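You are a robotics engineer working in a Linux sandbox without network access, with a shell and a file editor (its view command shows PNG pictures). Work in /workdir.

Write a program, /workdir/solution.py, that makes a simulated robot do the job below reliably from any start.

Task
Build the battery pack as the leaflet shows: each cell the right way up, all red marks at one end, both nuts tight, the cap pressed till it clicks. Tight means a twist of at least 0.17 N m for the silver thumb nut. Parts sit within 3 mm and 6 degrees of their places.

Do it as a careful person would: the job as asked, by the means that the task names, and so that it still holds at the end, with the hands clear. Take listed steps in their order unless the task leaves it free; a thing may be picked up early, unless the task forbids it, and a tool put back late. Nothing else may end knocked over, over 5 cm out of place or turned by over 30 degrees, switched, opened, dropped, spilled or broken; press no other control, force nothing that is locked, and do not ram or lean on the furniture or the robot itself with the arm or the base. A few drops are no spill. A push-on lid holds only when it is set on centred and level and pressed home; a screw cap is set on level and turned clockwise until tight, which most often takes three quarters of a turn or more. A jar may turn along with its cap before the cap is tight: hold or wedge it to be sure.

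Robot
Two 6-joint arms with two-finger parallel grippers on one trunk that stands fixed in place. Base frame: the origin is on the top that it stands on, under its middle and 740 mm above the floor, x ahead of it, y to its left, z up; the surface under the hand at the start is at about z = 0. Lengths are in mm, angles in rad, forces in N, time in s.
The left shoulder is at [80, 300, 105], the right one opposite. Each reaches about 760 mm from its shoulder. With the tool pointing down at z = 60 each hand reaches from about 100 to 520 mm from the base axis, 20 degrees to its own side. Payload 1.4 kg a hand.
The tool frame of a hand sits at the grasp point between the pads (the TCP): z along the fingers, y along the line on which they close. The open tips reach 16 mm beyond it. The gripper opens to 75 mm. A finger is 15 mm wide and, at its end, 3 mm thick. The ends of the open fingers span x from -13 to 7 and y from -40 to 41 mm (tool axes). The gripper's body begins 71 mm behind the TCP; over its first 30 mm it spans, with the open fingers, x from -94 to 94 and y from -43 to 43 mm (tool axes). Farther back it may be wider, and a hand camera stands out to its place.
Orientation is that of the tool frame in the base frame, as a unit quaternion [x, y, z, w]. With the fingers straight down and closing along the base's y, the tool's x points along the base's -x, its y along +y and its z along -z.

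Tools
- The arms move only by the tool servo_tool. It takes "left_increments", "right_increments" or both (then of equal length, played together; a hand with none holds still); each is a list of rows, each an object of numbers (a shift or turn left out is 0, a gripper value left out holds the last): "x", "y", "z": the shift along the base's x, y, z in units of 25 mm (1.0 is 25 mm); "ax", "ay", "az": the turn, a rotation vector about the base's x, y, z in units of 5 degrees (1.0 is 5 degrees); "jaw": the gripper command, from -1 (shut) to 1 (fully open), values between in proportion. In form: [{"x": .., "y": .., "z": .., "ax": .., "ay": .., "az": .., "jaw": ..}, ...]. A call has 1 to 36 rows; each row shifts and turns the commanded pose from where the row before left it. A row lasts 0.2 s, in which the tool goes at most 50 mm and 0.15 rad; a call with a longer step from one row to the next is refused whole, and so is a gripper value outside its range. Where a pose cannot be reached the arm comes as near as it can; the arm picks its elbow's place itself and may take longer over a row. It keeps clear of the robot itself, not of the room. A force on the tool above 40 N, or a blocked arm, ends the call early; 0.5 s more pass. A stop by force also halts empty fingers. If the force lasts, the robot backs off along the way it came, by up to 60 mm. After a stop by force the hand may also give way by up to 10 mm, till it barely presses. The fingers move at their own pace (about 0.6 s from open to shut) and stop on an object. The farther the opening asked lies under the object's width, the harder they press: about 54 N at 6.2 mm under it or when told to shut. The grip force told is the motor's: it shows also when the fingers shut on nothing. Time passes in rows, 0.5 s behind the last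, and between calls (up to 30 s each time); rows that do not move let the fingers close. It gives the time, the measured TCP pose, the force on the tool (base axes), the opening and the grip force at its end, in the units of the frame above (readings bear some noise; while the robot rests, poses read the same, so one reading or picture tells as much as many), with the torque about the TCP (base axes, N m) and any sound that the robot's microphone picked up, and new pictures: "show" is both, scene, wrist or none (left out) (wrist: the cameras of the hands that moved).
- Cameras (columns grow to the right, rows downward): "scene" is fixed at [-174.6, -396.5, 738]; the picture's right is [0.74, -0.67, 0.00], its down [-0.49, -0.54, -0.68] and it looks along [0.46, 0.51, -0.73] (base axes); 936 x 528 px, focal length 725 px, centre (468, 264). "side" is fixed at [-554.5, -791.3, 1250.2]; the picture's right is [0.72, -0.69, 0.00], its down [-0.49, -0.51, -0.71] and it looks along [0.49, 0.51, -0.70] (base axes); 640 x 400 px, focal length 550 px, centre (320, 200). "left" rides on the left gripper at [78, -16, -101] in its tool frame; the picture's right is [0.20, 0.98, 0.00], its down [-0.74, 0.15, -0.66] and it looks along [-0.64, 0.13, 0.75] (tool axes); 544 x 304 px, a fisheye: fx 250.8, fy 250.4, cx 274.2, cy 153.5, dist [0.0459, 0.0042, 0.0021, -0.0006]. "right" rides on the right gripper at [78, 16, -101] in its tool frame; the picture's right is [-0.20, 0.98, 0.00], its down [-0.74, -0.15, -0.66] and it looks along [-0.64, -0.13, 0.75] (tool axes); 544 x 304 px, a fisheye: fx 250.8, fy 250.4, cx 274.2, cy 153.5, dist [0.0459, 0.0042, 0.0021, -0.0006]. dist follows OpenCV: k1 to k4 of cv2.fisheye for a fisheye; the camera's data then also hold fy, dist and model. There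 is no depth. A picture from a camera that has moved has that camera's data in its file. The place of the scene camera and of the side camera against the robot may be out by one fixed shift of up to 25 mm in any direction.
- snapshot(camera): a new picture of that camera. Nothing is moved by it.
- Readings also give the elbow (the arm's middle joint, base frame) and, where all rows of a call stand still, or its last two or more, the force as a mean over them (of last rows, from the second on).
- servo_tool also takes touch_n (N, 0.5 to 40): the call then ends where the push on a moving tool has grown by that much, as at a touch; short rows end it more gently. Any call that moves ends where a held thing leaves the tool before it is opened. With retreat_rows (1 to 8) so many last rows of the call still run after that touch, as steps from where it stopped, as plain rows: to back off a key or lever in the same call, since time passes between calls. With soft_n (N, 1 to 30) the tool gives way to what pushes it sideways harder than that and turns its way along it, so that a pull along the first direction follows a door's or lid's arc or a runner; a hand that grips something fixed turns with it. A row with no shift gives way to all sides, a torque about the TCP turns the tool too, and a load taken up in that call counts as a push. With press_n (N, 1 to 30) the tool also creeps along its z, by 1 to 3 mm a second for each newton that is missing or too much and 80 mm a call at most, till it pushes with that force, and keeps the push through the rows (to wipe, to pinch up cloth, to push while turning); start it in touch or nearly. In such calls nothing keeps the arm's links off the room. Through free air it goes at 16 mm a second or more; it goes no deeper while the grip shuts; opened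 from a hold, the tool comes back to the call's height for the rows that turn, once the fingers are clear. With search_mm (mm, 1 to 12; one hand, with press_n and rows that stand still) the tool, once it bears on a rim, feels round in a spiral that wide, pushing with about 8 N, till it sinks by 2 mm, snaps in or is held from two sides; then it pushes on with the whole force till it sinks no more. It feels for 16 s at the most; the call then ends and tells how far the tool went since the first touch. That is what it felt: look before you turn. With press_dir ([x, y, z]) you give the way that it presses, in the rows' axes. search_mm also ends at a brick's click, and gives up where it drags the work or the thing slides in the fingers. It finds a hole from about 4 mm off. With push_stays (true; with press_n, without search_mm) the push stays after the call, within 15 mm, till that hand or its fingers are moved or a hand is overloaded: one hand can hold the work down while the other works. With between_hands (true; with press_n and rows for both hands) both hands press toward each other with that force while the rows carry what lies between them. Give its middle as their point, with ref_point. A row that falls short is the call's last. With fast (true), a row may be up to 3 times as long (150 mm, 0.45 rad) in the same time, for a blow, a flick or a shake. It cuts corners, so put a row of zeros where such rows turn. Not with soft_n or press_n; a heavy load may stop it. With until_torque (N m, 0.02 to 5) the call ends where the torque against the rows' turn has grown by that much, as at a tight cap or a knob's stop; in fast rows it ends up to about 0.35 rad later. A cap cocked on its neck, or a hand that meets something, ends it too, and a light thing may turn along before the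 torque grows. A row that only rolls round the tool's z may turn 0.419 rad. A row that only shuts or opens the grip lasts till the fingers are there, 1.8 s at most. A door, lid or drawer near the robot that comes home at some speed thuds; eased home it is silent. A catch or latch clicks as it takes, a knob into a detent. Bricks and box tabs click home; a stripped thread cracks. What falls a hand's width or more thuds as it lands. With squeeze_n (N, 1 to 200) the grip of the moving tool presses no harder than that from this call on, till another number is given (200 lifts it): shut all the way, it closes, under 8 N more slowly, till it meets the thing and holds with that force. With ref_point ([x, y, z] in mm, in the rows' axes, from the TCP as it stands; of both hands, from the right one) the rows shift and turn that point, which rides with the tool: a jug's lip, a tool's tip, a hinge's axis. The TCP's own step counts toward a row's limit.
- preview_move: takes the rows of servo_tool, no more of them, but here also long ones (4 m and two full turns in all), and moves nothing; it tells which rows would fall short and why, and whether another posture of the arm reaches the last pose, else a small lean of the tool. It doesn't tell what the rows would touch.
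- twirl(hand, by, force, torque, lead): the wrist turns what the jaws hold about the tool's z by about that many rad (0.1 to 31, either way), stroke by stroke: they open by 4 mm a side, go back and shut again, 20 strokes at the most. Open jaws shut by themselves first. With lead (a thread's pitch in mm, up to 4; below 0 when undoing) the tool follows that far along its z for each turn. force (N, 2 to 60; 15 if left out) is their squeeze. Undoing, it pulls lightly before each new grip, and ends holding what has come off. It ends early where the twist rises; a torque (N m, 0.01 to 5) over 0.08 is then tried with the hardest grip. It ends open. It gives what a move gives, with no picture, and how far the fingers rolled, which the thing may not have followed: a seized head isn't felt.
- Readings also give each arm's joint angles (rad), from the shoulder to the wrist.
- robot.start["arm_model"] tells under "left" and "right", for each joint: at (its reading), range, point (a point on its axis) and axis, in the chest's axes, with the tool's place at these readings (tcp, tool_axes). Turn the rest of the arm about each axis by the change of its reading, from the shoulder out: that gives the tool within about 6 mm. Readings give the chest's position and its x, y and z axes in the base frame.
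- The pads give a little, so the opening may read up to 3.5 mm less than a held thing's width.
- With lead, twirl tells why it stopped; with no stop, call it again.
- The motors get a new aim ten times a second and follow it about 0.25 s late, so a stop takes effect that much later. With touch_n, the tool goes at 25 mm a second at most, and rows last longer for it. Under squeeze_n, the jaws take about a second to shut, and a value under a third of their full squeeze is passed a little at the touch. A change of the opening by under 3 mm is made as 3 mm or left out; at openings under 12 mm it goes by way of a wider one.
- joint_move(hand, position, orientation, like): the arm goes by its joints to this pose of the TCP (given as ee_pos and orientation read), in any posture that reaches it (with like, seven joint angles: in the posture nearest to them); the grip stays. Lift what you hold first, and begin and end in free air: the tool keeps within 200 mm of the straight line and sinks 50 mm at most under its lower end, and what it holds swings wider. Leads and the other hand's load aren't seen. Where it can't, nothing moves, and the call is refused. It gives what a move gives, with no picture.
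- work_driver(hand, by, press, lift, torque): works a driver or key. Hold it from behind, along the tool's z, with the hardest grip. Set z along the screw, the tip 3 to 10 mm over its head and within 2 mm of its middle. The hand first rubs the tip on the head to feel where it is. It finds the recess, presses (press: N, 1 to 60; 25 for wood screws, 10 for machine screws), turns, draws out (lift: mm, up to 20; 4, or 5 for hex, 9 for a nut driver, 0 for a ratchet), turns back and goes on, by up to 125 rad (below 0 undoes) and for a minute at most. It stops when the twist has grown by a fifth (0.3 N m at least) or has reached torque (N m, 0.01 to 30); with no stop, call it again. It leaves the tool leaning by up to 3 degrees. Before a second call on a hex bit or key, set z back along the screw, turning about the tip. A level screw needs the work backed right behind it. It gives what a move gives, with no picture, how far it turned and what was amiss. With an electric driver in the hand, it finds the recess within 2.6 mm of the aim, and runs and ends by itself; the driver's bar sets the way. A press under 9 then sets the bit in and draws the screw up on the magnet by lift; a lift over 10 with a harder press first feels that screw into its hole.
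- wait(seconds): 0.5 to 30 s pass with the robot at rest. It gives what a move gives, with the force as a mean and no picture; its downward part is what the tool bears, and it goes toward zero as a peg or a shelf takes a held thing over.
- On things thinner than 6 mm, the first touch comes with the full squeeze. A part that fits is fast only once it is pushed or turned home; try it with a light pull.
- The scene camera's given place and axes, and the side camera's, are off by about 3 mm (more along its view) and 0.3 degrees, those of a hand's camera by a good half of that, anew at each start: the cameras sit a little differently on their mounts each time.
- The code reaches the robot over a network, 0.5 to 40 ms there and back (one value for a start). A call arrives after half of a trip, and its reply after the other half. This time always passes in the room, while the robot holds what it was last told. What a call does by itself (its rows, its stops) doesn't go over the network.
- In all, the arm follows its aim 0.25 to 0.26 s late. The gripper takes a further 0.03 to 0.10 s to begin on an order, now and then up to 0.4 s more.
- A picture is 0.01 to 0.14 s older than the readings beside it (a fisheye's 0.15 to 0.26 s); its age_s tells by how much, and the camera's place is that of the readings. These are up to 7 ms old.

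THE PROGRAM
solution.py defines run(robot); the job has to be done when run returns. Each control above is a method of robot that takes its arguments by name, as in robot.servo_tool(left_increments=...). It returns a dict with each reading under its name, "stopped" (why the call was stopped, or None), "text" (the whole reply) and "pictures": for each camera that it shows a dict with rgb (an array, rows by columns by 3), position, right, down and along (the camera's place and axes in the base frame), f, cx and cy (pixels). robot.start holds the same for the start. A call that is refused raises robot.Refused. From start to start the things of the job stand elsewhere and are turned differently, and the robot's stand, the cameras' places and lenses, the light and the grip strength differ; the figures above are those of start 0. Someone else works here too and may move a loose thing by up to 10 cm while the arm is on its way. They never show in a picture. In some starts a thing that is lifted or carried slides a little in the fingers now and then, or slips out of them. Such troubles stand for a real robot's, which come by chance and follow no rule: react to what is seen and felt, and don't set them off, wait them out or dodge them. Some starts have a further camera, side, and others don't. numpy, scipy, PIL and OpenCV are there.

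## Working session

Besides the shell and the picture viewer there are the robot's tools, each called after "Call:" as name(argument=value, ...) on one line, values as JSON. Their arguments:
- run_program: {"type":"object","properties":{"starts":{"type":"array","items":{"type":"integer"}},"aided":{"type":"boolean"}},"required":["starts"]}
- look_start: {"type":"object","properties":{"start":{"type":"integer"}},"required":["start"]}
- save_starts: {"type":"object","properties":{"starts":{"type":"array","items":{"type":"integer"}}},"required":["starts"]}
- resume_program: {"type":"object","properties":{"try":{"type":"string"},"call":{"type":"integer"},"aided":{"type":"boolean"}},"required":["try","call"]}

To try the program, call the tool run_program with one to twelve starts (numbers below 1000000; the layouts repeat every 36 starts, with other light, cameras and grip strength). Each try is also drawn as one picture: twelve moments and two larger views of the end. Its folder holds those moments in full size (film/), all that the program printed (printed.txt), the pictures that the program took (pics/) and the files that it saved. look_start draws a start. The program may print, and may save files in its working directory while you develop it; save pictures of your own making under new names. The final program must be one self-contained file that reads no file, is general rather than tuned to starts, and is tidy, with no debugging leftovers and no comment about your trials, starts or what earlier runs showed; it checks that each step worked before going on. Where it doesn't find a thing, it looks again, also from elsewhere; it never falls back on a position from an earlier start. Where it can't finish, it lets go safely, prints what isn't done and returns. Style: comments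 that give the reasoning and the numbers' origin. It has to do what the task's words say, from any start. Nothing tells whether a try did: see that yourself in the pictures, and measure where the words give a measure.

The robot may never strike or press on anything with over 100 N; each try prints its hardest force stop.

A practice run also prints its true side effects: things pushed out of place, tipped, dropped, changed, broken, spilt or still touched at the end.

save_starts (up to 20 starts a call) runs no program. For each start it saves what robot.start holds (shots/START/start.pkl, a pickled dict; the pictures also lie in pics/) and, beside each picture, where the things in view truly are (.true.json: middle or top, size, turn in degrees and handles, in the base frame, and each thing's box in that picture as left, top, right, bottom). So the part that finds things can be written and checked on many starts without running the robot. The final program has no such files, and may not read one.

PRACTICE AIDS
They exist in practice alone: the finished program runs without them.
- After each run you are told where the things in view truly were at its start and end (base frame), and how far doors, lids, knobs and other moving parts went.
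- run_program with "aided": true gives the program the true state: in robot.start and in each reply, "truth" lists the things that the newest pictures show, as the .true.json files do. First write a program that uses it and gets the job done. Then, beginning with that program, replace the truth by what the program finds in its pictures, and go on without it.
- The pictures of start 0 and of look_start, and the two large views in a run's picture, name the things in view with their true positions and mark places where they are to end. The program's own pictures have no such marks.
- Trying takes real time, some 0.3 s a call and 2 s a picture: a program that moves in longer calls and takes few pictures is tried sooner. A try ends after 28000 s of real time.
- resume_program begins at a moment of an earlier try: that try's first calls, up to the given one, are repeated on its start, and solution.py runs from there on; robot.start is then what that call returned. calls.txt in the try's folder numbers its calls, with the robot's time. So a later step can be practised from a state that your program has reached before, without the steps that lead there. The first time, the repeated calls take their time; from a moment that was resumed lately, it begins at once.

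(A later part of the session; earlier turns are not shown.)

```bash
cd /workdir && ls && wc -l src/*.py
```

```text
build.py
cache
dev
k0.py
lay.py
mont.py
pics
py
resume.txt
runs
shots
solution.py
src
src_bak1
start0
v
   193 src/10_geometry.py
    81 src/20_solids.py
   147 src/30_views.py
   211 src/35_shapes.py
   125 src/40_fit.py
   190 src/45_belief.py
   261 src/50_survey.py
   265 src/60_motion.py
   148 src/70_scene.py
   167 src/80_plan.py
   222 src/85_handle.py
   145 src/87_table.py
   119 src/88_fasten.py
    75 src/90_job.py
  2349 total
```

```bash
cd /workdir && cat src/80_plan.py src/85_handle.py
```

```text
# ---------------------------------------------------------------- planning

class Grip:
    """A way to hold a part: the tool's pose in the part's axes and the width between the pads."""

    def __init__(self, tool, width, spare, cost):
        self.tool, self.width, self.cost = tool, width, cost
        self.open = min(width + 2 * spare, FULL_OPEN)


PITCHES = (0, 8, 16, 24, 32, 42, -12, -24)      # degrees; above 0 the fingers lean away from the camera
ROUND = range(0, 360, 15)
ACROSS, ALONG = (0, 180), (90, 270)


def grips(z, width, headings, offsets=(0,), pitches=PITCHES, spare=7, base=np.eye(4), cost=0.0):
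    """Grips from above whose fingertips, 15 mm wide, end at height z."""
    return [Grip(base @ shift(x, 0, z + 7 * abs(np.sin(p * DEG))) @ turn(z=h * DEG) @ turn(y=-p * DEG) @ DOWN
                 @ shift(x=1.5, z=-TIP), width, spare, cost + (p / 30) ** 2 + (x / 40) ** 2)
            for x in offsets for h in headings for p in pitches]


SLAB_OFFSETS = (0, 14, -14, 28, -28, 42, -42)
GRIPS = {
    "case": grips(19, 58, ACROSS, (0, 14, -14, 28, -28), spare=9),
    "panel": grips(30, 2, ACROSS, (0, 14, -14, 26, -26), spare=9),
    "cell": grips(CELL_HALF - 14, 18, ROUND),
    "frame": grips(-1, 58, ACROSS, SLAB_OFFSETS, spare=9),
    "board": grips(-2, 58, ACROSS, SLAB_OFFSETS, spare=9),
    "cover": grips(1, 58, ACROSS, SLAB_OFFSETS, spare=9),
    "red plate": grips(4, 33.4, ACROSS) + grips(4, 15, ALONG),
    "black plate": grips(4, 33.4, ACROSS) + grips(4, 15, ALONG),
    "blue plate": grips(4, 33.4, ACROSS) + grips(4, 39, ALONG),
    "nut": grips(3, 23.5, ROUND, spare=6),
    "cap": grips(4, 13, ACROSS) + grips(4, 21.4, ALONG, cost=0.5),
}
# The pack is held by one end, the hand leaning far out, clear of the hand that turns the other end's nut.
HOLDS = {end: [grip for z in (14, 8) for heading, pitches in ((90 + 90 * end, (46, 42, 54)), (90 - 90 * end, (-44, -54)))
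               for grip in grips(z, 58, (heading,), (60 * end,), pitches, 9)] for end in (1, -1)}
FLIP = turn(x=np.pi)
# Cells are held at the red end (1) or the other (-1). A lying one is taken beyond the cradle's rails.
END_GRIPS = {1: GRIPS["cell"], -1: grips(CELL_HALF - 14, 18, ROUND, base=FLIP)}
SIDE_GRIPS = {end: grips(-3.5, 18, ACROSS, (30 * end,), base=inv(LYING)) for end in (1, -1)}


def likenesses(kind):
    """The turns about its z after which a part is the same."""
    return [turn(z=a * DEG) for a in {"cell": ROUND, "nut": ROUND, "case": (0,), "board": (0,), "cover": (0,)}
            .get(kind, ACROSS)]


class Place:
    """Where a part belongs in the case. Heights are those of its underside, over the table."""

    def __init__(self, kind, x, y, seat, entry, above, flipped=False, release=None):
        self.kind, self.x, self.y, self.flipped = kind, x, y, flipped
        self.seat, self.entry, self.above = seat, entry, above
        self.release = seat if release is None else release

    def pose(self, z):
        M = shift(self.x, self.y, z + (CELL_HALF if self.kind == "cell" else 0))
        return M @ FLIP if self.flipped else M


# The leaflet's steps 2 to 10, in order. Rows of cells count from the case's red end.
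PLACES = ([Place("panel", 0, y, 12, CASE_TOP, 66) for y in (SLOT_Y, -SLOT_Y)]
          + [Place("cell", x, y, 4.5, CASE_TOP, 74, flipped=x in (-12, 36), release=21) for x, y in CELL_HOLES]
          + [Place("frame", 0, 0, 63, STUD_TOP, 110)]
          + [Place(kind, x, 0, 69.3, 73, 90) for kind, x in (("red plate", -36), ("blue plate", 0), ("black plate", 36))]
          + [Place("board", 0, 0, 81.2, STUD_TOP, 110), Place("cover", 0, 0, 84.5, STUD_TOP, 110)]
          + [Place("nut", x, 0, 93, STUD_TOP, 110, release=99) for x in STUDS]
          + [Place("cap", PLUG_X, 0, 93, 102, 110)])


def strain(poses, hand):
    """A cost for tool poses near the joints' stops or the arm's own body; infinite beyond them."""
    q = ik(poses, hand)
    room, own = joint_room(q), own_gap(poses, q, hand)
    return np.where((room > 0.05) & (own > -20), 2 * ramp(room, 0.25, 0.05) ** 2 + 4 * ramp(own, 30, -20) ** 2, np.inf)


def site_cost(poses):
    """A hand can roll all round while pointing down only 140 to 370 mm from its base. So the pack is best
    built between the arms, with one end toward each."""
    centre, axis = poses[..., :2, 3], poses[..., :2, 0] * np.sign(poses[..., 1:2, 0])
    cost = 6 * ramp(np.abs(poses[..., 0, 0]), 0.3, 0.9)
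    for hand in HANDS:
        to = centre - arm_base(hand)[:2]
        stud = np.linalg.norm(to + SIDE[hand] * STUDS[1] * axis, axis=-1)
        cost += 6 * (ramp(stud, 335, 400) + ramp(stud, 210, 140) + 2 * ramp(np.linalg.norm(to, axis=-1), 385, 520))
        holds = [np.where(end * poses[..., 1, 0] * SIDE[hand] > 0, strain(poses @ HOLDS[end][0].tool, hand), 9)
                 for end in HOLDS]
        cost += 1.5 * np.min(holds, 0)
    return cost


class Planner:
    """Rates poses of a hand that handles a thing. The other arm is parked, or `beside` it as it takes it."""

    def __init__(self, arms, hand, thing, beside=None):
        self.arms, self.hand, self.thing, self.known = arms, hand, thing, {}
        self.whim = min(arms.failures, 3)       # after a failure, chance helps to choose another grip
        family = arms.belief.family(thing)
        self.skin = np.concatenate([carry(np.eye(4) if t is thing else t.pose, t.shape.skin) for t in family])
        self.room = Room(arms, hand, family, parked(OTHER[hand]))
        self.taking = self.room if beside is None else Room(arms, hand, family, beside)
        self.mount, self.blockers = arms.belief.mount(hand), arms.belief.bodies(but=family)

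    def blindness(self, poses, source):
        """A cost for other parts that would hide the thing from the hand's camera."""
        points = carry(source, self.skin[::len(self.skin) // 30 + 1]) + 2 * EZ
        return 8 * ramp(np.mean([hidden((M @ self.mount)[:3, 3], points, self.blockers) for M in poses]), 0.3, 0.8)

    def crowding(self, poses, width, taking=True):
        """A cost for too little room round the hand; infinite where it would hit something."""
        key = (np.round(poses, 1).tobytes(), width)
            room, postures = self.taking if taking else self.room, ik(poses, self.hand)
            hard = min(room.clearance(q, width) for q in postures)
            if hard > -0.5 and own_gap(poses, postures, self.hand).min() < 35 and self.arms.balks(self.hand, poses, width):
                hard = -1
            soft = room.clearance(postures[0], width, wood=True) if taking and hard > -0.5 else 9
            self.known[key] = 3 * ramp(hard, 7, 0) ** 2 + 2 * ramp(soft, 3, -3) if hard > -0.5 else np.inf

    def fits(self, grip):
        """Whether the part itself leaves room for the hand's body."""
        return gap([(grip.tool @ M, s) for M, s in hand_solids(self.hand, grip.width)[len(FINGERS):]], self.skin) > 4

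    def put_down(self, grip, ways, bound=np.inf, prices=0):
        """The cheapest of some ways, each a stack of the part's poses from its place up: cost, number."""
        poses = ways @ grip.tool
        costs, best = strain(poses, self.hand).max(1) + prices, (bound, None)
        for i in np.argsort(costs):
            if costs[i] >= best[0]:
                break
            best = min(best, (costs[i] + self.crowding(poses[i], grip.width + 6, False), i), key=lambda b: b[0])
        return best

    def serves(self, choices, ways):
        """The least cost of putting a cell in, however it came into the hand."""
        return min(grip.cost + self.put_down(grip, ways)[0] for grip in choices[:len(PITCHES)])

    def carry(self, choices, source, ways=None, bound=np.inf, up=EZ, prices=0):
        """The cheapest grip with which the part can be taken and put down: cost, grip."""
        tools = source @ np.array([grip.tool for grip in choices])
        picks = np.stack([backed(tools, by, up) for by in (0, 15, LIFT)], 1)
        first = strain(picks, self.hand).max(1) + [grip.cost for grip in choices]
        first += RNG.uniform(0, self.whim, len(first))
        least = first.copy()
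        for i in np.nonzero(np.isfinite(first))[0] if ways is not None else ():
            least[i] += (strain(ways @ choices[i].tool, self.hand).max(1) + prices).min()
        best = bound, None
        for i in np.argsort(least):
            if least[i] >= best[0]:
                break
            if self.fits(choices[i]):
                cost = first[i] + self.blindness(picks[i, 1:], source)
                cost += self.crowding(picks[i], choices[i].open) if cost < best[0] else 0
                if ways is not None and cost < best[0]:
                    more, way = self.put_down(choices[i], ways, best[0] - cost, prices)
                    cost += np.inf if way is None else more
                best = min(best, (cost, choices[i]), key=lambda b: b[0])
        return best


LIFT = 42       # clear of racks and stands, and far enough off to see a part whole
# ---------------------------------------------------------------- handling

class Handler(Scene):
    """Takes parts and sets them into the case."""

    spoilt = None       # a part whose grip has proved no good

    def ways(self, place, case=None):
        """The ways in, as poses of the part: where it is let go, where it enters, and above."""
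        case = self.belief.where(self.case) if case is None else case
        heights = (place.release, (place.release + place.above) / 2, place.above)
        return np.array([[case @ place.pose(z) @ S for z in heights] for S in likenesses(place.kind)])

    def park(self, hand):
        if np.abs(self.belief.joints[hand] - parked(hand)).max() > 0.1:
            self.travel(hand, parked(hand))

    def withdraw(self, hand, by, up=EZ):
        """Draws the hand back in the plane of its fingers, as far as the joints allow."""
        goals = [backed(self.belief.where(hand), part * by, up) for part in (1, 0.8, 0.6, 0.4, 0.2)]
        self.glide(hand, next((M for M in goals if joint_room(ik(M, hand)) > 0), goals[-1]), 60)

    def close_in(self, hand, thing, grip, up=EZ):
        """Brings the open fingers round a thing, looking at it on the way."""
        def goal(by):
            return backed(self.belief.where(thing) @ grip.tool, by, up)

        self.travel(hand, goal(LIFT), grip.open)
        if not self.see(hand, thing)[0]:
            if thing.parent is None:
                self.refuted.append((thing.kind, self.belief.where(thing)[:2, 3]))
                self.belief.forget(thing)
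            raise Lost(f"the {thing.kind} is not where it was")
        M = self.belief.where(thing)
        if thing.parent is None and thing.kind not in ("cell", "panel") and abs(M[2, 3]) < 2.5 and tilt(M) < 5 * DEG:
            self.belief.rest(thing, 0, 0.3, 0.3)
        self.glide(hand, goal(20))
        self.see(hand, thing)
        self.glide(hand, goal(3), 40)
        self.settle(hand, goal(0))
        note('grip miss', np.round(log(inv(goal(0)) @ self.belief.where(hand))[:3], 1))

    def take(self, hand, thing, grip, up=EZ):
        belief, giver = self.belief, thing.parent
        self.close_in(hand, thing, grip, up)
        self.shut(hand, thing, grip)
        if giver:
            self.jaws(giver, 40)
            self.withdraw(giver, LIFT, -belief.where(giver)[:3, 2])
        else:
            self.withdraw(hand, LIFT)
        self.see(hand, thing)

    def hand_over(self, giver, end, ways):
        """Holds a cell out between the arms, and the other hand takes it by its free end."""
        belief, cell, taker = self.belief, self.held(giver), OTHER[giver]
        choices, free = END_GRIPS[end], end * EZ
        shows = np.tile(np.eye(4), (6000, 1, 1))
        shows[:, :3, :3] = Rotation.random(len(shows), random_state=RNG).as_matrix()
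        shows[:, :3, 3] = RNG.uniform((230, -120, 190), (400, 120, 300), (len(shows), 3))
        costs = np.maximum(*(strain(shows @ inv(cell.pose) @ shift(z=-by), giver) for by in (0, LIFT)))
        costs -= SIDE[taker] * (shows[:, 1, :3] @ free)
        tools, room = np.array([grip.tool for grip in choices]), Room(self, giver)
        for i in np.nonzero(costs < -0.3)[0]:
            both = np.maximum(strain(shows[i] @ tools, taker), strain(shows[i] @ shift(*LIFT * free) @ tools, taker))
            costs[i] += np.sort(both)[len(both) // 5] - 10
        best = (np.inf,)
        for i in np.argsort(costs)[:8]:
            q, up = ik(shows[i] @ inv(cell.pose), giver), shows[i, :3, :3] @ free
            if costs[i] < np.inf and room.clearance(q, 40, self.load(giver)) > 12:
                cost, grip = Planner(self, taker, cell, q).carry(choices, shows[i], ways, best[0], up)
                best = (cost, q, grip, up) if grip else best
        if best[0] == np.inf:
            raise Stuck("the hands cannot meet")
        _, q, grip, up = best
        note('show', fk(q, giver)[:3, 3].round(), up.round(1), round(best[0], 2))
        self.travel(giver, q)
        self.see(giver, cell)
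        self.take(taker, cell, grip, up)
        self.park(giver)

    def plan(self, place, things):
        """The best of some parts for a place: cost, hand, part and grip."""
        ways, need, best, serves = self.ways(place), -1 if place.flipped else 1, (np.inf, None, None, None), {}
        for thing, hand in itertools.product(things, HANDS):
            M, planner = self.belief.where(thing), Planner(self, hand, thing)
            plans = [(0, GRIPS[thing.kind], ways)]
            if thing.kind == "cell":
                lying, upper = abs(M[2, 2]) < 0.7, int(np.sign(M[2, 2]))
                serves = serves or {h: Planner(self, h, thing).serves(END_GRIPS[need], ways) for h in HANDS}
                plans = [(0, END_GRIPS[need], ways)] if upper == need and not lying else []
                # Each hand-over changes the hand and the end that is held. Standing cells are kept for
                # the places that need none.
                for end, choices in (SIDE_GRIPS if lying else {upper: END_GRIPS[upper]}).items():
                    plans.append((4 * (lying != place.flipped)
                                  + (8 + serves[hand] if end == need else 4 + serves[OTHER[hand]]), choices, None))
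            for extra, choices, onward in plans:
                cost, grip = planner.carry(choices, M, onward, best[0] - extra)
                best = (cost + extra, hand, thing, grip) if grip else best
        return best

    def shut(self, hand, thing, grip):
        belief, before = self.belief, self.belief.where(hand)
        width = self.grasps[hand] = self.jaws(hand, 0)
        note('width', width, 'of', grip.width)
        if not grip.width - 4.5 < width < grip.width + 2.5:
            raise Stuck(f"the fingers missed the {thing.kind}")
        # The pads centre and align the part; along them it stays about where it was.
        pads = grip.tool @ shift(z=TIP - 4)
        crept = adjoint(grip.tool) @ log(inv(before) @ belief.where(hand))
        belief.grasp(thing, hand, spread_at(pads, 0.4, 3, 0.4, 6, 1.5, 6) + 0.4 * np.outer(crept, crept))
        self.spoilt = None
        off = log(inv(shift(z=TIP - 4)) @ thing.pose @ pads)
        J = np.zeros((6, len(belief.cov)))
        J[:, thing.slot] = adjoint(inv(pads))
        belief.learn(J[1::2], -off[1::2], (0.25, 1.2 * DEG, 1.2 * DEG))

    def miss(self, thing, goal):
        """How far a part is from a pose in the case, in the case's axes."""
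        now = inv(self.belief.where(self.case)) @ self.belief.where(thing)
        return np.r_[(now - goal)[:3, 3], rotvec(now @ inv(goal))]

    def lower(self, hand, place, z, slack=1.8):
        """Lowers the held part to a height, with a light push. False if it is caught above it."""
        def above():
            return self.miss(self.held(hand), place.pose(z))[2]

        self.play({hand: self.line(hand, shift(z=-above() - 2) @ self.aims[hand], 25)})
        note('lower', z, self.miss(self.held(hand), place.pose(z))[:3].round(1))
        return above() < slack

    def goes_in(self, hand, place):
        depths = [*np.arange(place.entry - 5, place.release + 3, -12), place.release]
        return all(self.lower(hand, place, z) for z in depths)

    def way_in(self, hand, place):
        """The number of the best way in for the part as it is held, or None."""
        thing = self.held(hand)
        return Planner(self, hand, thing).put_down(Grip(inv(thing.pose), self.width(hand), 0, 0), self.ways(place))[1]

    def approach(self, hand, place):
        """Brings the held part over its place, after a look at the pack. Returns the tool's pose as a
        function of the part's height, and how the part is turned."""
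        belief, thing, way = self.belief, self.held(hand), self.way_in(hand, place)
        if way is None:
            raise Stuck(f"the {thing.kind} cannot be brought to its place in this grip")
        turned = likenesses(place.kind)[way]

        def goal(z):
            return belief.where(self.case) @ place.pose(z) @ turned @ inv(thing.pose)

        # A frame, board or cover in the hand hides the pack, so that is looked at from beside it.
        sides = [shift(z=abs(y) / 7) @ goal(max(place.above, 110) if y else place.above) @ shift(y=y * SIDE[hand])
                 for y in (0, 65, -65)[place.kind in SLABS:]]
        for M in sides:
            if strain(M, hand) < np.inf and Room(self, hand).clearance(ik(M, hand), self.width(hand), self.load(hand)) > -1:
                self.travel(hand, M)
                if self.see(hand, self.case, thing)[0]:
                    break
        else:
            raise Lost("the case is not where it was")
        if np.linalg.norm((goal(place.above) - belief.where(hand))[:3, 3]) > 12:
            self.travel(hand, goal(place.above))
        return goal, turned

    def enter(self, hand, place, goal):
        """The joints slip by about a millimetre at a time, more than some parts have room for. One that is caught
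        on a rim is lifted and tried again, each time where the hole is likeliest after the tries so far."""
        thing, hover = self.held(hand), place.entry + 4
        reach = 0 if place.kind in ("cell", "nut") else thing.shape.corners[:, :2].max()
        offsets = grid(*[np.arange(-4, 4.1, 0.25)] * 2)
        odds, jammed = 1 / (2 + (offsets ** 2).sum(1)) ** 2, 0
        if place.entry - place.seat < 11:
            # Sight cannot tell so shallow a hole from its rim, so the part is first set on the rim on purpose.
            self.glide(hand, shift(*4.5 * self.belief.where(self.case)[:3, 1]) @ goal(hover), 40)
            self.see(hand, self.case, thing)
            if not self.lower(hand, place, place.entry - 4, 0):
                self.belief.touch(thing, self.case, place.entry - 0.4)      # the links flex by that much
                note('touch', self.miss(thing, place.pose(place.entry))[:3].round(1))
            self.glide(hand, shift(z=6) @ self.belief.where(hand), 40)
        for k in range(24):
            aside = shift(*self.belief.where(self.case)[:2, :2] @ offsets[odds.argmax()])
            self.glide(hand, aside @ goal(hover), 40)
            if k % 3 == 0 or jammed:
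                self.settle(hand, aside @ goal(hover), 1.2, 4, reach)
                self.see(hand, self.case, thing)
            if jammed > 2 or abs(self.width(hand) - self.grasps[hand]) > 2.5:
                break
            self.settle(hand, aside @ goal(hover), 0.7, 6, reach)
            note('hover', self.miss(thing, place.pose(hover))[:3].round(1))
            if self.goes_in(hand, place):
                return
            miss = self.miss(thing, place.pose(place.entry))
            jammed += miss[2] < -3
            odds *= 1 - 0.75 * np.exp(-((offsets - miss[:2]) ** 2).sum(1) / 0.8)
            self.glide(hand, shift(z=4 - miss[2]) @ self.belief.where(hand), 40)
        self.spoilt = thing
        raise Stuck(f"the {thing.kind} does not go in")

    def release(self, hand, place, turned):
        """Lets go, and looks whether the part sits in its place. If not, it counts as loose again."""
        belief, thing = self.belief, self.held(hand)
        seat = place.pose(place.release if place.kind == "nut" else place.seat) @ turned
        self.jaws(hand, self.width(hand) + 9)
        belief.reset(thing, self.case, seat, spread(1, 1, 2, 4, 4, 2))
        shown = False
        for by in (30, 25, 25):
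            if not shown:
                self.withdraw(hand, by)
                shown = self.see(hand, self.case, thing)[1]
        miss = self.miss(thing, seat)
        note('seated', shown, miss[:3].round(1), (miss[3:] / DEG).round(1))
        if not shown or np.linalg.norm(miss[:2]) > 2.7 or abs(miss[2]) > 2.7 or np.linalg.norm(miss[3:5]) > 5 * DEG:
            belief.hand_to(thing, None, spread(1, 1, 1, 2, 2, 2))
            raise Stuck(f"the {thing.kind} does not sit in its place")
        belief.reset(thing, self.case, seat, spread(0.25, 0.25, 0.5, 0.3, 0.3, 0.2))
        thing.place = place

    def insert(self, hand, place):
        goal, turned = self.approach(hand, place)
        self.enter(hand, place, goal)
        self.release(hand, place, turned)
```

```bash
cd /workdir && cat src/87_table.py src/88_fasten.py src/90_job.py
```

```text
# ------------------------------------------------------ moving things about

def footprint_gap(poses, points):
    """How far the nearest of some points is from the case's outline, for each of its poses."""
    local = (points[..., :2] - poses[..., None, :2, 3]) @ poses[..., :2, :2]
    return np.linalg.norm(np.maximum(np.abs(local) - (LONG[1], WIDE[1]), 0), axis=-1).min(-1)


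class Mover(Handler):
    """Sets things down elsewhere on the table, and gets the part for a place into a hand."""

    def spots(self, thing, xs, ys, headings, but=()):
        """Poses on the bare table that leave room round a thing, and a price for having little."""
        free = self.bare.astype(np.uint8)
        for other in self.belief.things:
            if other not in (*but, *self.belief.family(thing)):
                fill(free, carry(self.belief.where(other), other.shape.corners), 0)
        room = cv2.distanceTransform(free, cv2.DIST_L2, 5) * CELL
        poses = np.array([shift(x, y) for x, y in grid(xs, ys)])[:, None] @ [turn(z=a * DEG) for a in headings]
        poses, low, high = poses.reshape(-1, 4, 4), thing.shape.corners.min(0), thing.shape.corners.max(0)
        plan = grid(np.linspace(low[0], high[0], 11), np.linspace(low[1], high[1], 5), (0,), (1,))
        cells = ((poses @ plan.T)[:, :2].transpose(0, 2, 1) - MAP_XY[0, 0]) / CELL
        margins = sample(room, cells[..., ::-1]).min(1)
        return poses[margins > 9], 3 * ramp(margins[margins > 9], 45, 9) ** 2

    def relocate(self, thing, poses, prices, bound=np.inf):
        """Carries a thing to the best of some poses on the table, if that costs less than a bound."""
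        cheapest = np.argsort(prices)[:400]
        poses, prices, best = poses[cheapest], prices[cheapest], (bound, None, None, None)
        ways = np.stack([shift(z=z) @ poses for z in (1, 16, LIFT)], 1)
        for hand in () if not len(poses) else [thing.parent] if thing.parent else HANDS:
            planner = Planner(self, hand, thing)
            cost, grip = ((0, Grip(inv(thing.pose), self.width(hand), 0, 0)) if thing.parent else
                          planner.carry(GRIPS[thing.kind], self.belief.where(thing), ways, best[0], prices=prices))
            way = planner.put_down(grip, ways, prices=prices)[1] if grip else None
            best = best if way is None else (cost, hand, grip, poses[way])
        cost, hand, grip, spot = best
        if grip:
            note('relocate', thing.kind, hand, round(cost, 2), 'pitch', round(np.arccos(-grip.tool[2, 2]) / DEG), grip.tool[:3, 3].round())
            self.park(OTHER[hand])
            if not thing.parent:
                self.take(hand, thing, grip)
            self.set_down(hand, spot)
        return grip is not None

    def set_down(self, hand, M):
        belief, thing = self.belief, self.held(hand)
        note('set down', M[:3, 3], round(heading(M) / DEG))
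        self.travel(hand, shift(z=LIFT) @ M @ inv(thing.pose))
        self.see(hand, thing)
        self.glide(hand, shift(z=12) @ M @ inv(thing.pose), 50)
        self.glide(hand, shift(z=-1.5) @ M @ inv(thing.pose), 20)
        note('height', belief.where(thing)[2, 3].round(1))
        self.jaws(hand, self.width(hand) + 12)
        belief.hand_to(thing, None, spread(2.5, 2.5, 3, 3, 3, 2))
        belief.rest(thing, M[2, 3], 0.2, 0.1)
        self.withdraw(hand, LIFT)
        self.see(hand, thing)

    def put_aside(self, thing, site=None):
        """Sets a part down well clear of the pack, or of its future site, where it can later be put in from."""
        site = self.belief.where(self.case) if site is None else site
        poses, prices = self.spots(thing, range(100, 461, 20), range(-400, 601, 20), range(0, 360, 30))
        moved = np.linalg.norm((poses - self.belief.where(thing))[:, :2, 3], axis=1)
        room = footprint_gap(site, poses[:, None, :2, 3]) - thing.shape.solids[0].radius
        prices += moved / 300 + 6 * ramp(moved, 130, 40) * (thing.parent is None) + 12 * ramp(room, 70, 0) ** 2
        taken = [t.place for t in self.seated()]
        ways = self.ways(next(p for p in PLACES if p.kind == thing.kind and p not in taken), site)
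        onward = np.full(len(poses), 6.0)
        for hand, grip in itertools.product(HANDS, GRIPS[thing.kind]):
            cost = grip.cost + strain(ways @ grip.tool, hand).max(1).min()
            if cost < onward.min() + 0.7:
                onward = np.minimum(onward, cost + strain(poses @ grip.tool, hand))
        return self.relocate(thing, poses, prices + onward)

    def site_case(self):
        """Moves the case to a site that suits the arms better, after the flat parts that lie in the way there."""
        area = range(130, 400, 12), range(-132, 133, 12), range(0, 360, 15)
        if self.case.parent is None:
            now = site_cost(self.belief.where(self.case))
            flat = [t for t in self.loose() if t.kind not in ("cell", "panel") and self.belief.where(t)[2, 3] < 4.5]
            poses, prices = self.spots(self.case, *area, flat)
            near = [footprint_gap(poses, carry(self.belief.where(t), t.shape.skin[::13])) < 30 for t in flat]
            prices += site_cost(poses) + sum(n * (2 if t.kind in SLABS else 0.8) for t, n in zip(flat, near))
            note('site', round(now, 1), len(prices) and round(prices.min(), 1))
            if not (prices < now - 1).any():
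                return
            best = prices.argmin()
            for thing in itertools.compress(flat, [n[best] for n in near]):
                self.put_aside(self.uppermost(thing), poses[best])
        poses, prices = self.spots(self.case, *area)
        self.relocate(self.case, poses, prices + site_cost(poses), np.inf if self.case.parent else now + 2)

    def uppermost(self, thing):
        """The part itself, or the one that lies on it."""
        points = carry(self.belief.where(thing), thing.shape.skin) + 3 * EZ
        for other in self.loose():
            over = [(self.belief.where(other), solid) for solid in other.shape.solids]
            if (other is not thing and other.kind not in ("cell", "panel")
                    and hidden(points[0] + 3000 * EZ, points, over, -1).mean() > 0.01):
                return other
        return thing

    def seek(self, kind):
        """Looks round for a kind of part. If none shows, a slab that lies raised is moved, as it may hide one."""
        self.survey()
        if not self.loose(kind):
            heights = {t: middle(t.kind, self.belief.where(t))[2] - t.shape.solids[0].centre[2]
                       for t in self.loose() if t.kind in SLABS}
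            raised = sorted((t for t in heights if heights[t] > 3), key=lambda t: t.kind != "cover")
            if not any(self.put_aside(self.uppermost(t)) for t in raised):
                self.missing[kind] += 1

    def fetch(self, place):
        """Takes a part for a place, or does what has to be done before that."""
        things = self.loose(place.kind)
        if not things:
            return self.seek(place.kind)
        things = [t for t in things if self.astray(t)] or things
        cost, hand, thing, grip = self.plan(place, [t for t in things if self.uppermost(t) is t])
        if grip:
            note('plan', place.kind, hand, round(cost, 2), 'pitch', round(np.arccos(np.clip(-grip.tool[2, 2], -1, 1)) / DEG), grip.tool[:3, 3].round())
            self.park(OTHER[hand])
            self.take(hand, thing, grip)
        elif place.kind == "cell" or not any(self.put_aside(self.uppermost(t)) for t in things):
            raise Lost(f"no hand can get at the {place.kind}")

    def bring(self, place):
        """Gets a part for a place into a hand, in a grip that it can be put in with. Returns that hand."""
        for _ in range(9):
            hand = next(filter(self.held, HANDS), None)
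            thing = self.held(hand) if hand else None
            fit = thing and thing.kind == place.kind and thing is not self.spoilt and self.way_in(hand, place) is not None
            if thing is None:
                self.fetch(place)
            elif thing.kind == "cell":
                end, need = int(np.sign(inv(thing.pose)[2, 3])), -1 if place.flipped else 1
                if end == need and abs(thing.pose[2, 2]) > 0.7 and fit:
                    return hand
                self.hand_over(hand, -end, self.ways(place) if -end == need else None)
            elif fit:
                return hand
            elif not self.put_aside(thing):
                break
        raise Stuck(f"no {place.kind} could be brought")
# ------------------------------------------------------------- nuts and cap

PITCH = 1.0         # mm a turn, as the 6 mm studs have it
TWIST = 0.3         # N m; the task's 0.17 and a margin for the friction in the wrist's reading
NUT_GRIP = GRIPS["nut"][0]


class Fastener(Mover):
    """Turns the nuts and presses the cap on."""

    def hold(self, hand, end):
        """Holds the pack by one end, lest it turn along with a nut."""
        _, grip = Planner(self, hand, self.case).carry(HOLDS[end], self.belief.where(self.case))
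        if grip is None:
            raise Stuck("the pack cannot be held where it stands")
        self.close_in(hand, self.case, grip)
        self.jaws(hand, 0)
        note('hold', self.width(hand))
        self.belief.shake(self.case, spread(1.5, 1.5, 0.5, 1, 1, 1.5))

    def let_go(self, hand):
        self.jaws(hand, self.width(hand) + 16)
        self.belief.shake(self.case, spread(1.5, 1.5, 0.5, 1, 1, 1.5))
        self.belief.rest(self.case, 0, 0.2, 0.1)
        self.withdraw(hand, LIFT)
        self.park(hand)

    def turners(self, place):
        """The hand that turns a nut, which is the one nearer to it, and the one that holds the pack."""
        stud = carry(self.belief.where(self.case), (place.x, 0, 0))
        return sorted(HANDS, key=lambda hand: np.linalg.norm(stud - arm_base(hand)))

    def screw(self, hand, nut, turns):
        """Turns a nut that is on its stud clockwise, stroke by stroke. True once it is tight."""
        belief = self.belief

        def tool(angle, lift=0):
            # A nut's own heading is of no account, and it is never quite as low as it may seem.
            x, y, z = belief.where(nut)[:3, 3]
            return shift(x, y, z + lift) @ turn(z=angle) @ NUT_GRIP.tool

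        def sweep(start, end, step, lift=0, **options):
            angles = np.linspace(start, end, int(abs(end - start) / step) + 2)[1:]
            return self.play({hand: [fk(self.as_read(hand, tool(a, lift)), hand) for a in angles]}, **options)

        def angle_now():
            return low + (heading(belief.where(hand) @ inv(NUT_GRIP.tool)) - low + 1) % (2 * np.pi) - 1

        angles, room = np.arange(0, 360, 4) * DEG, Room(self, hand, belief.family(self.case))
        postures = ik(np.array([tool(a) for a in angles]), hand)
        free = [joint_room(q) > 0.1 and room.clearance(q, NUT_GRIP.open) > 8 for q in postures]
        spans = [(free[i:] + free[:i] + [False]).index(False) for i in range(len(free))]
        low = angles[np.argmax(spans)]
        high = low + (max(spans) - 1) * 4 * DEG
        note('span', round(low / DEG), round(high / DEG))
        if high - low < 45 * DEG:
            raise Stuck("the hand has no room to turn the nut")
        self.travel(hand, tool(high, 25), NUT_GRIP.open)
        self.see(hand, self.case, nut)
        self.glide(hand, tool(high), 40)
        left, tight = turns * 2 * np.pi, False
        while True:
            self.settle(hand, tool(high), 1, 4, 0)
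            if abs(self.jaws(hand, 0) - NUT_GRIP.width) > 3:
                raise Lost("the nut is not on its stud")
            # A stop comes 0.25 s late, so the last turn and a half go slowly.
            near = nut.pose[2, 3] < nut.place.seat + 1.5 * PITCH
            end = max(low, high - left)
            while not tight and angle_now() > end + 4 * DEG:
                before = angle_now()
                stop = sweep(before, end, 0.04 if near else 0.13, -2, until_torque=TWIST)
                note('stroke', round((before - angle_now()) / DEG), stop, self.reply[hand + '_moment'], nut.pose[2, 3].round(1))
                # A stop may come from friction. A tight nut stops the hand twice in one place.
                tight = bool(stop) and before - angle_now() < 12 * DEG and before < high - 2 * DEG
            done = high - angle_now()
            left -= done
            nut.pose[2, 3] = max(nut.pose[2, 3] - PITCH * done / (2 * np.pi), nut.place.seat)
            self.jaws(hand, NUT_GRIP.open)
            if tight or left < 20 * DEG:
                break
            sweep(angle_now(), high, 0.13)
        self.withdraw(hand, LIFT)
        self.see(hand, self.case, nut)
        note('nut', nut.pose[:3, 3].round(1), tight)
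        return tight

    def run_down(self, place, tight):
        """Screws a nut down until it is tight, or else to within a millimetre or two of the cover."""
        nut = next(t for t in self.seated() if t.place is place)
        hand, holder = self.turners(place)
        self.park(hand)
        self.hold(holder, -np.sign(place.x))
        for _ in range(3):
            turns = (nut.pose[2, 3] - place.seat) / PITCH
            stopped = self.screw(hand, nut, turns + (3 if tight else -1))
            done = nut.pose[2, 3] < place.seat + 2 and (stopped or not tight)
            if done:
                break
        self.park(hand)
        self.let_go(holder)
        if not done:
            raise Stuck("the nut does not go down")

    def goes_in(self, hand, place):
        """The cap slips 2 mm over its plug and then has to be pressed. The arm gives by about 2 mm for each
        newton, so the aim sinks in small steps, by 60 mm at most, until the click is heard."""
        if place.kind != "cap":
            return super().goes_in(hand, place)
        if not self.lower(hand, place, place.entry - 2, 1.2):
            return False
        clicked, rest = False, self.reply[hand + "_contact_force"][2]
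        for _ in range(24):
            stop = self.play({hand: self.line(hand, shift(z=-2.5) @ self.aims[hand], 10)})
            clicked = any(word in str(self.reply.get("heard")) for word in ("snap", "click"))
            note('press', self.miss(self.held(hand), place.pose(93)).round(2), self.reply[hand + '_contact_force'], clicked)
            if clicked or stop or self.reply[hand + "_contact_force"][2] - rest > 30:
                break
        self.glide(hand, self.belief.where(hand), 20)
        return clicked
# --------------------------------------------------------------------- job

TRIES = 6           # for each step


class Job(Fastener):
    def fit(self, place):
        self.insert(self.bring(place), place)

    def steps(self):
        """Words and deeds, in the leaflet's order. One nut alone would lever the cover up as it is tightened,
        so the first is only run near the cover and is tightened last."""
        *parts, first, second, cap = PLACES
        fits = {place: (f"put in the {place.kind} at x {place.x}, y {place.y} of the case", self.fit, place)
                for place in PLACES}
        return ([("find the parts", self.survey), ("set the case between the arms", self.site_case)]
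                + [fits[place] for place in parts]
                + [fits[first], ("run the first nut down", self.run_down, first, False),
                   fits[second], ("tighten the second nut", self.run_down, second, True),
                   ("tighten the first nut", self.run_down, first, True), fits[cap]])

    def back_off(self):
        """Frees the hands from wherever a failure left them. A part in a hand stays there."""
        for hand in sorted(HANDS, key=lambda h: self.held(h) is not None):
            tool = self.belief.where(hand)
            if self.held(hand) is None and np.abs(self.belief.joints[hand] - parked(hand)).max() > 0.1:
                self.jaws(hand, self.width(hand) + 12)
                self.withdraw(hand, LIFT, EZ if tool[2, 3] < 170 else -tool[:3, 2])
            elif tool[2, 3] < 170:
                self.withdraw(hand, LIFT)
            self.park(hand)

    def attempt(self, deed, *arguments):
        """Does a step. After a failure it backs off, looks round if something was lost, and tries again."""
        trouble, lost = None, False
        for self.failures in range(TRIES):
            try:
                if trouble:
                    self.back_off()
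                if lost and deed != self.survey:
                    self.survey()
                lost = False
                return deed(*arguments)
            except Stuck as failure:
                trouble, lost = failure, lost or isinstance(failure, Lost)
                note('FAILED', failure)
                print(f"{self.reply['t']:.0f} s: {failure}")
        raise trouble

    def finish(self):
        """Sets down whatever is still held and draws both hands clear."""
        self.back_off()
        for hand in filter(self.held, HANDS):
            thing = self.held(hand)
            poses, prices = self.spots(thing, range(100, 461, 20), range(-400, 401, 20), range(0, 360, 30))
            if thing.kind == "cell":
                poses = poses @ shift(z=CELL_HALF) @ (FLIP if inv(thing.pose)[2, 3] < 0 else np.eye(4))
            self.relocate(thing, poses, prices)
            self.park(hand)


def run(robot):
    job = Job(robot)
    steps = job.steps()
    try:
        while steps:
            job.attempt(*steps[0][1:])
            del steps[0]
        print("The pack is built.")
    except Stuck as failure:
        print(f"Stopped, as {failure}. Not done:", *(words for words, *_ in steps), sep="\n  ")
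    try:
        job.attempt(job.finish)
    except Stuck as failure:
        print(f"The hands could not be drawn clear, as {failure}.")
```

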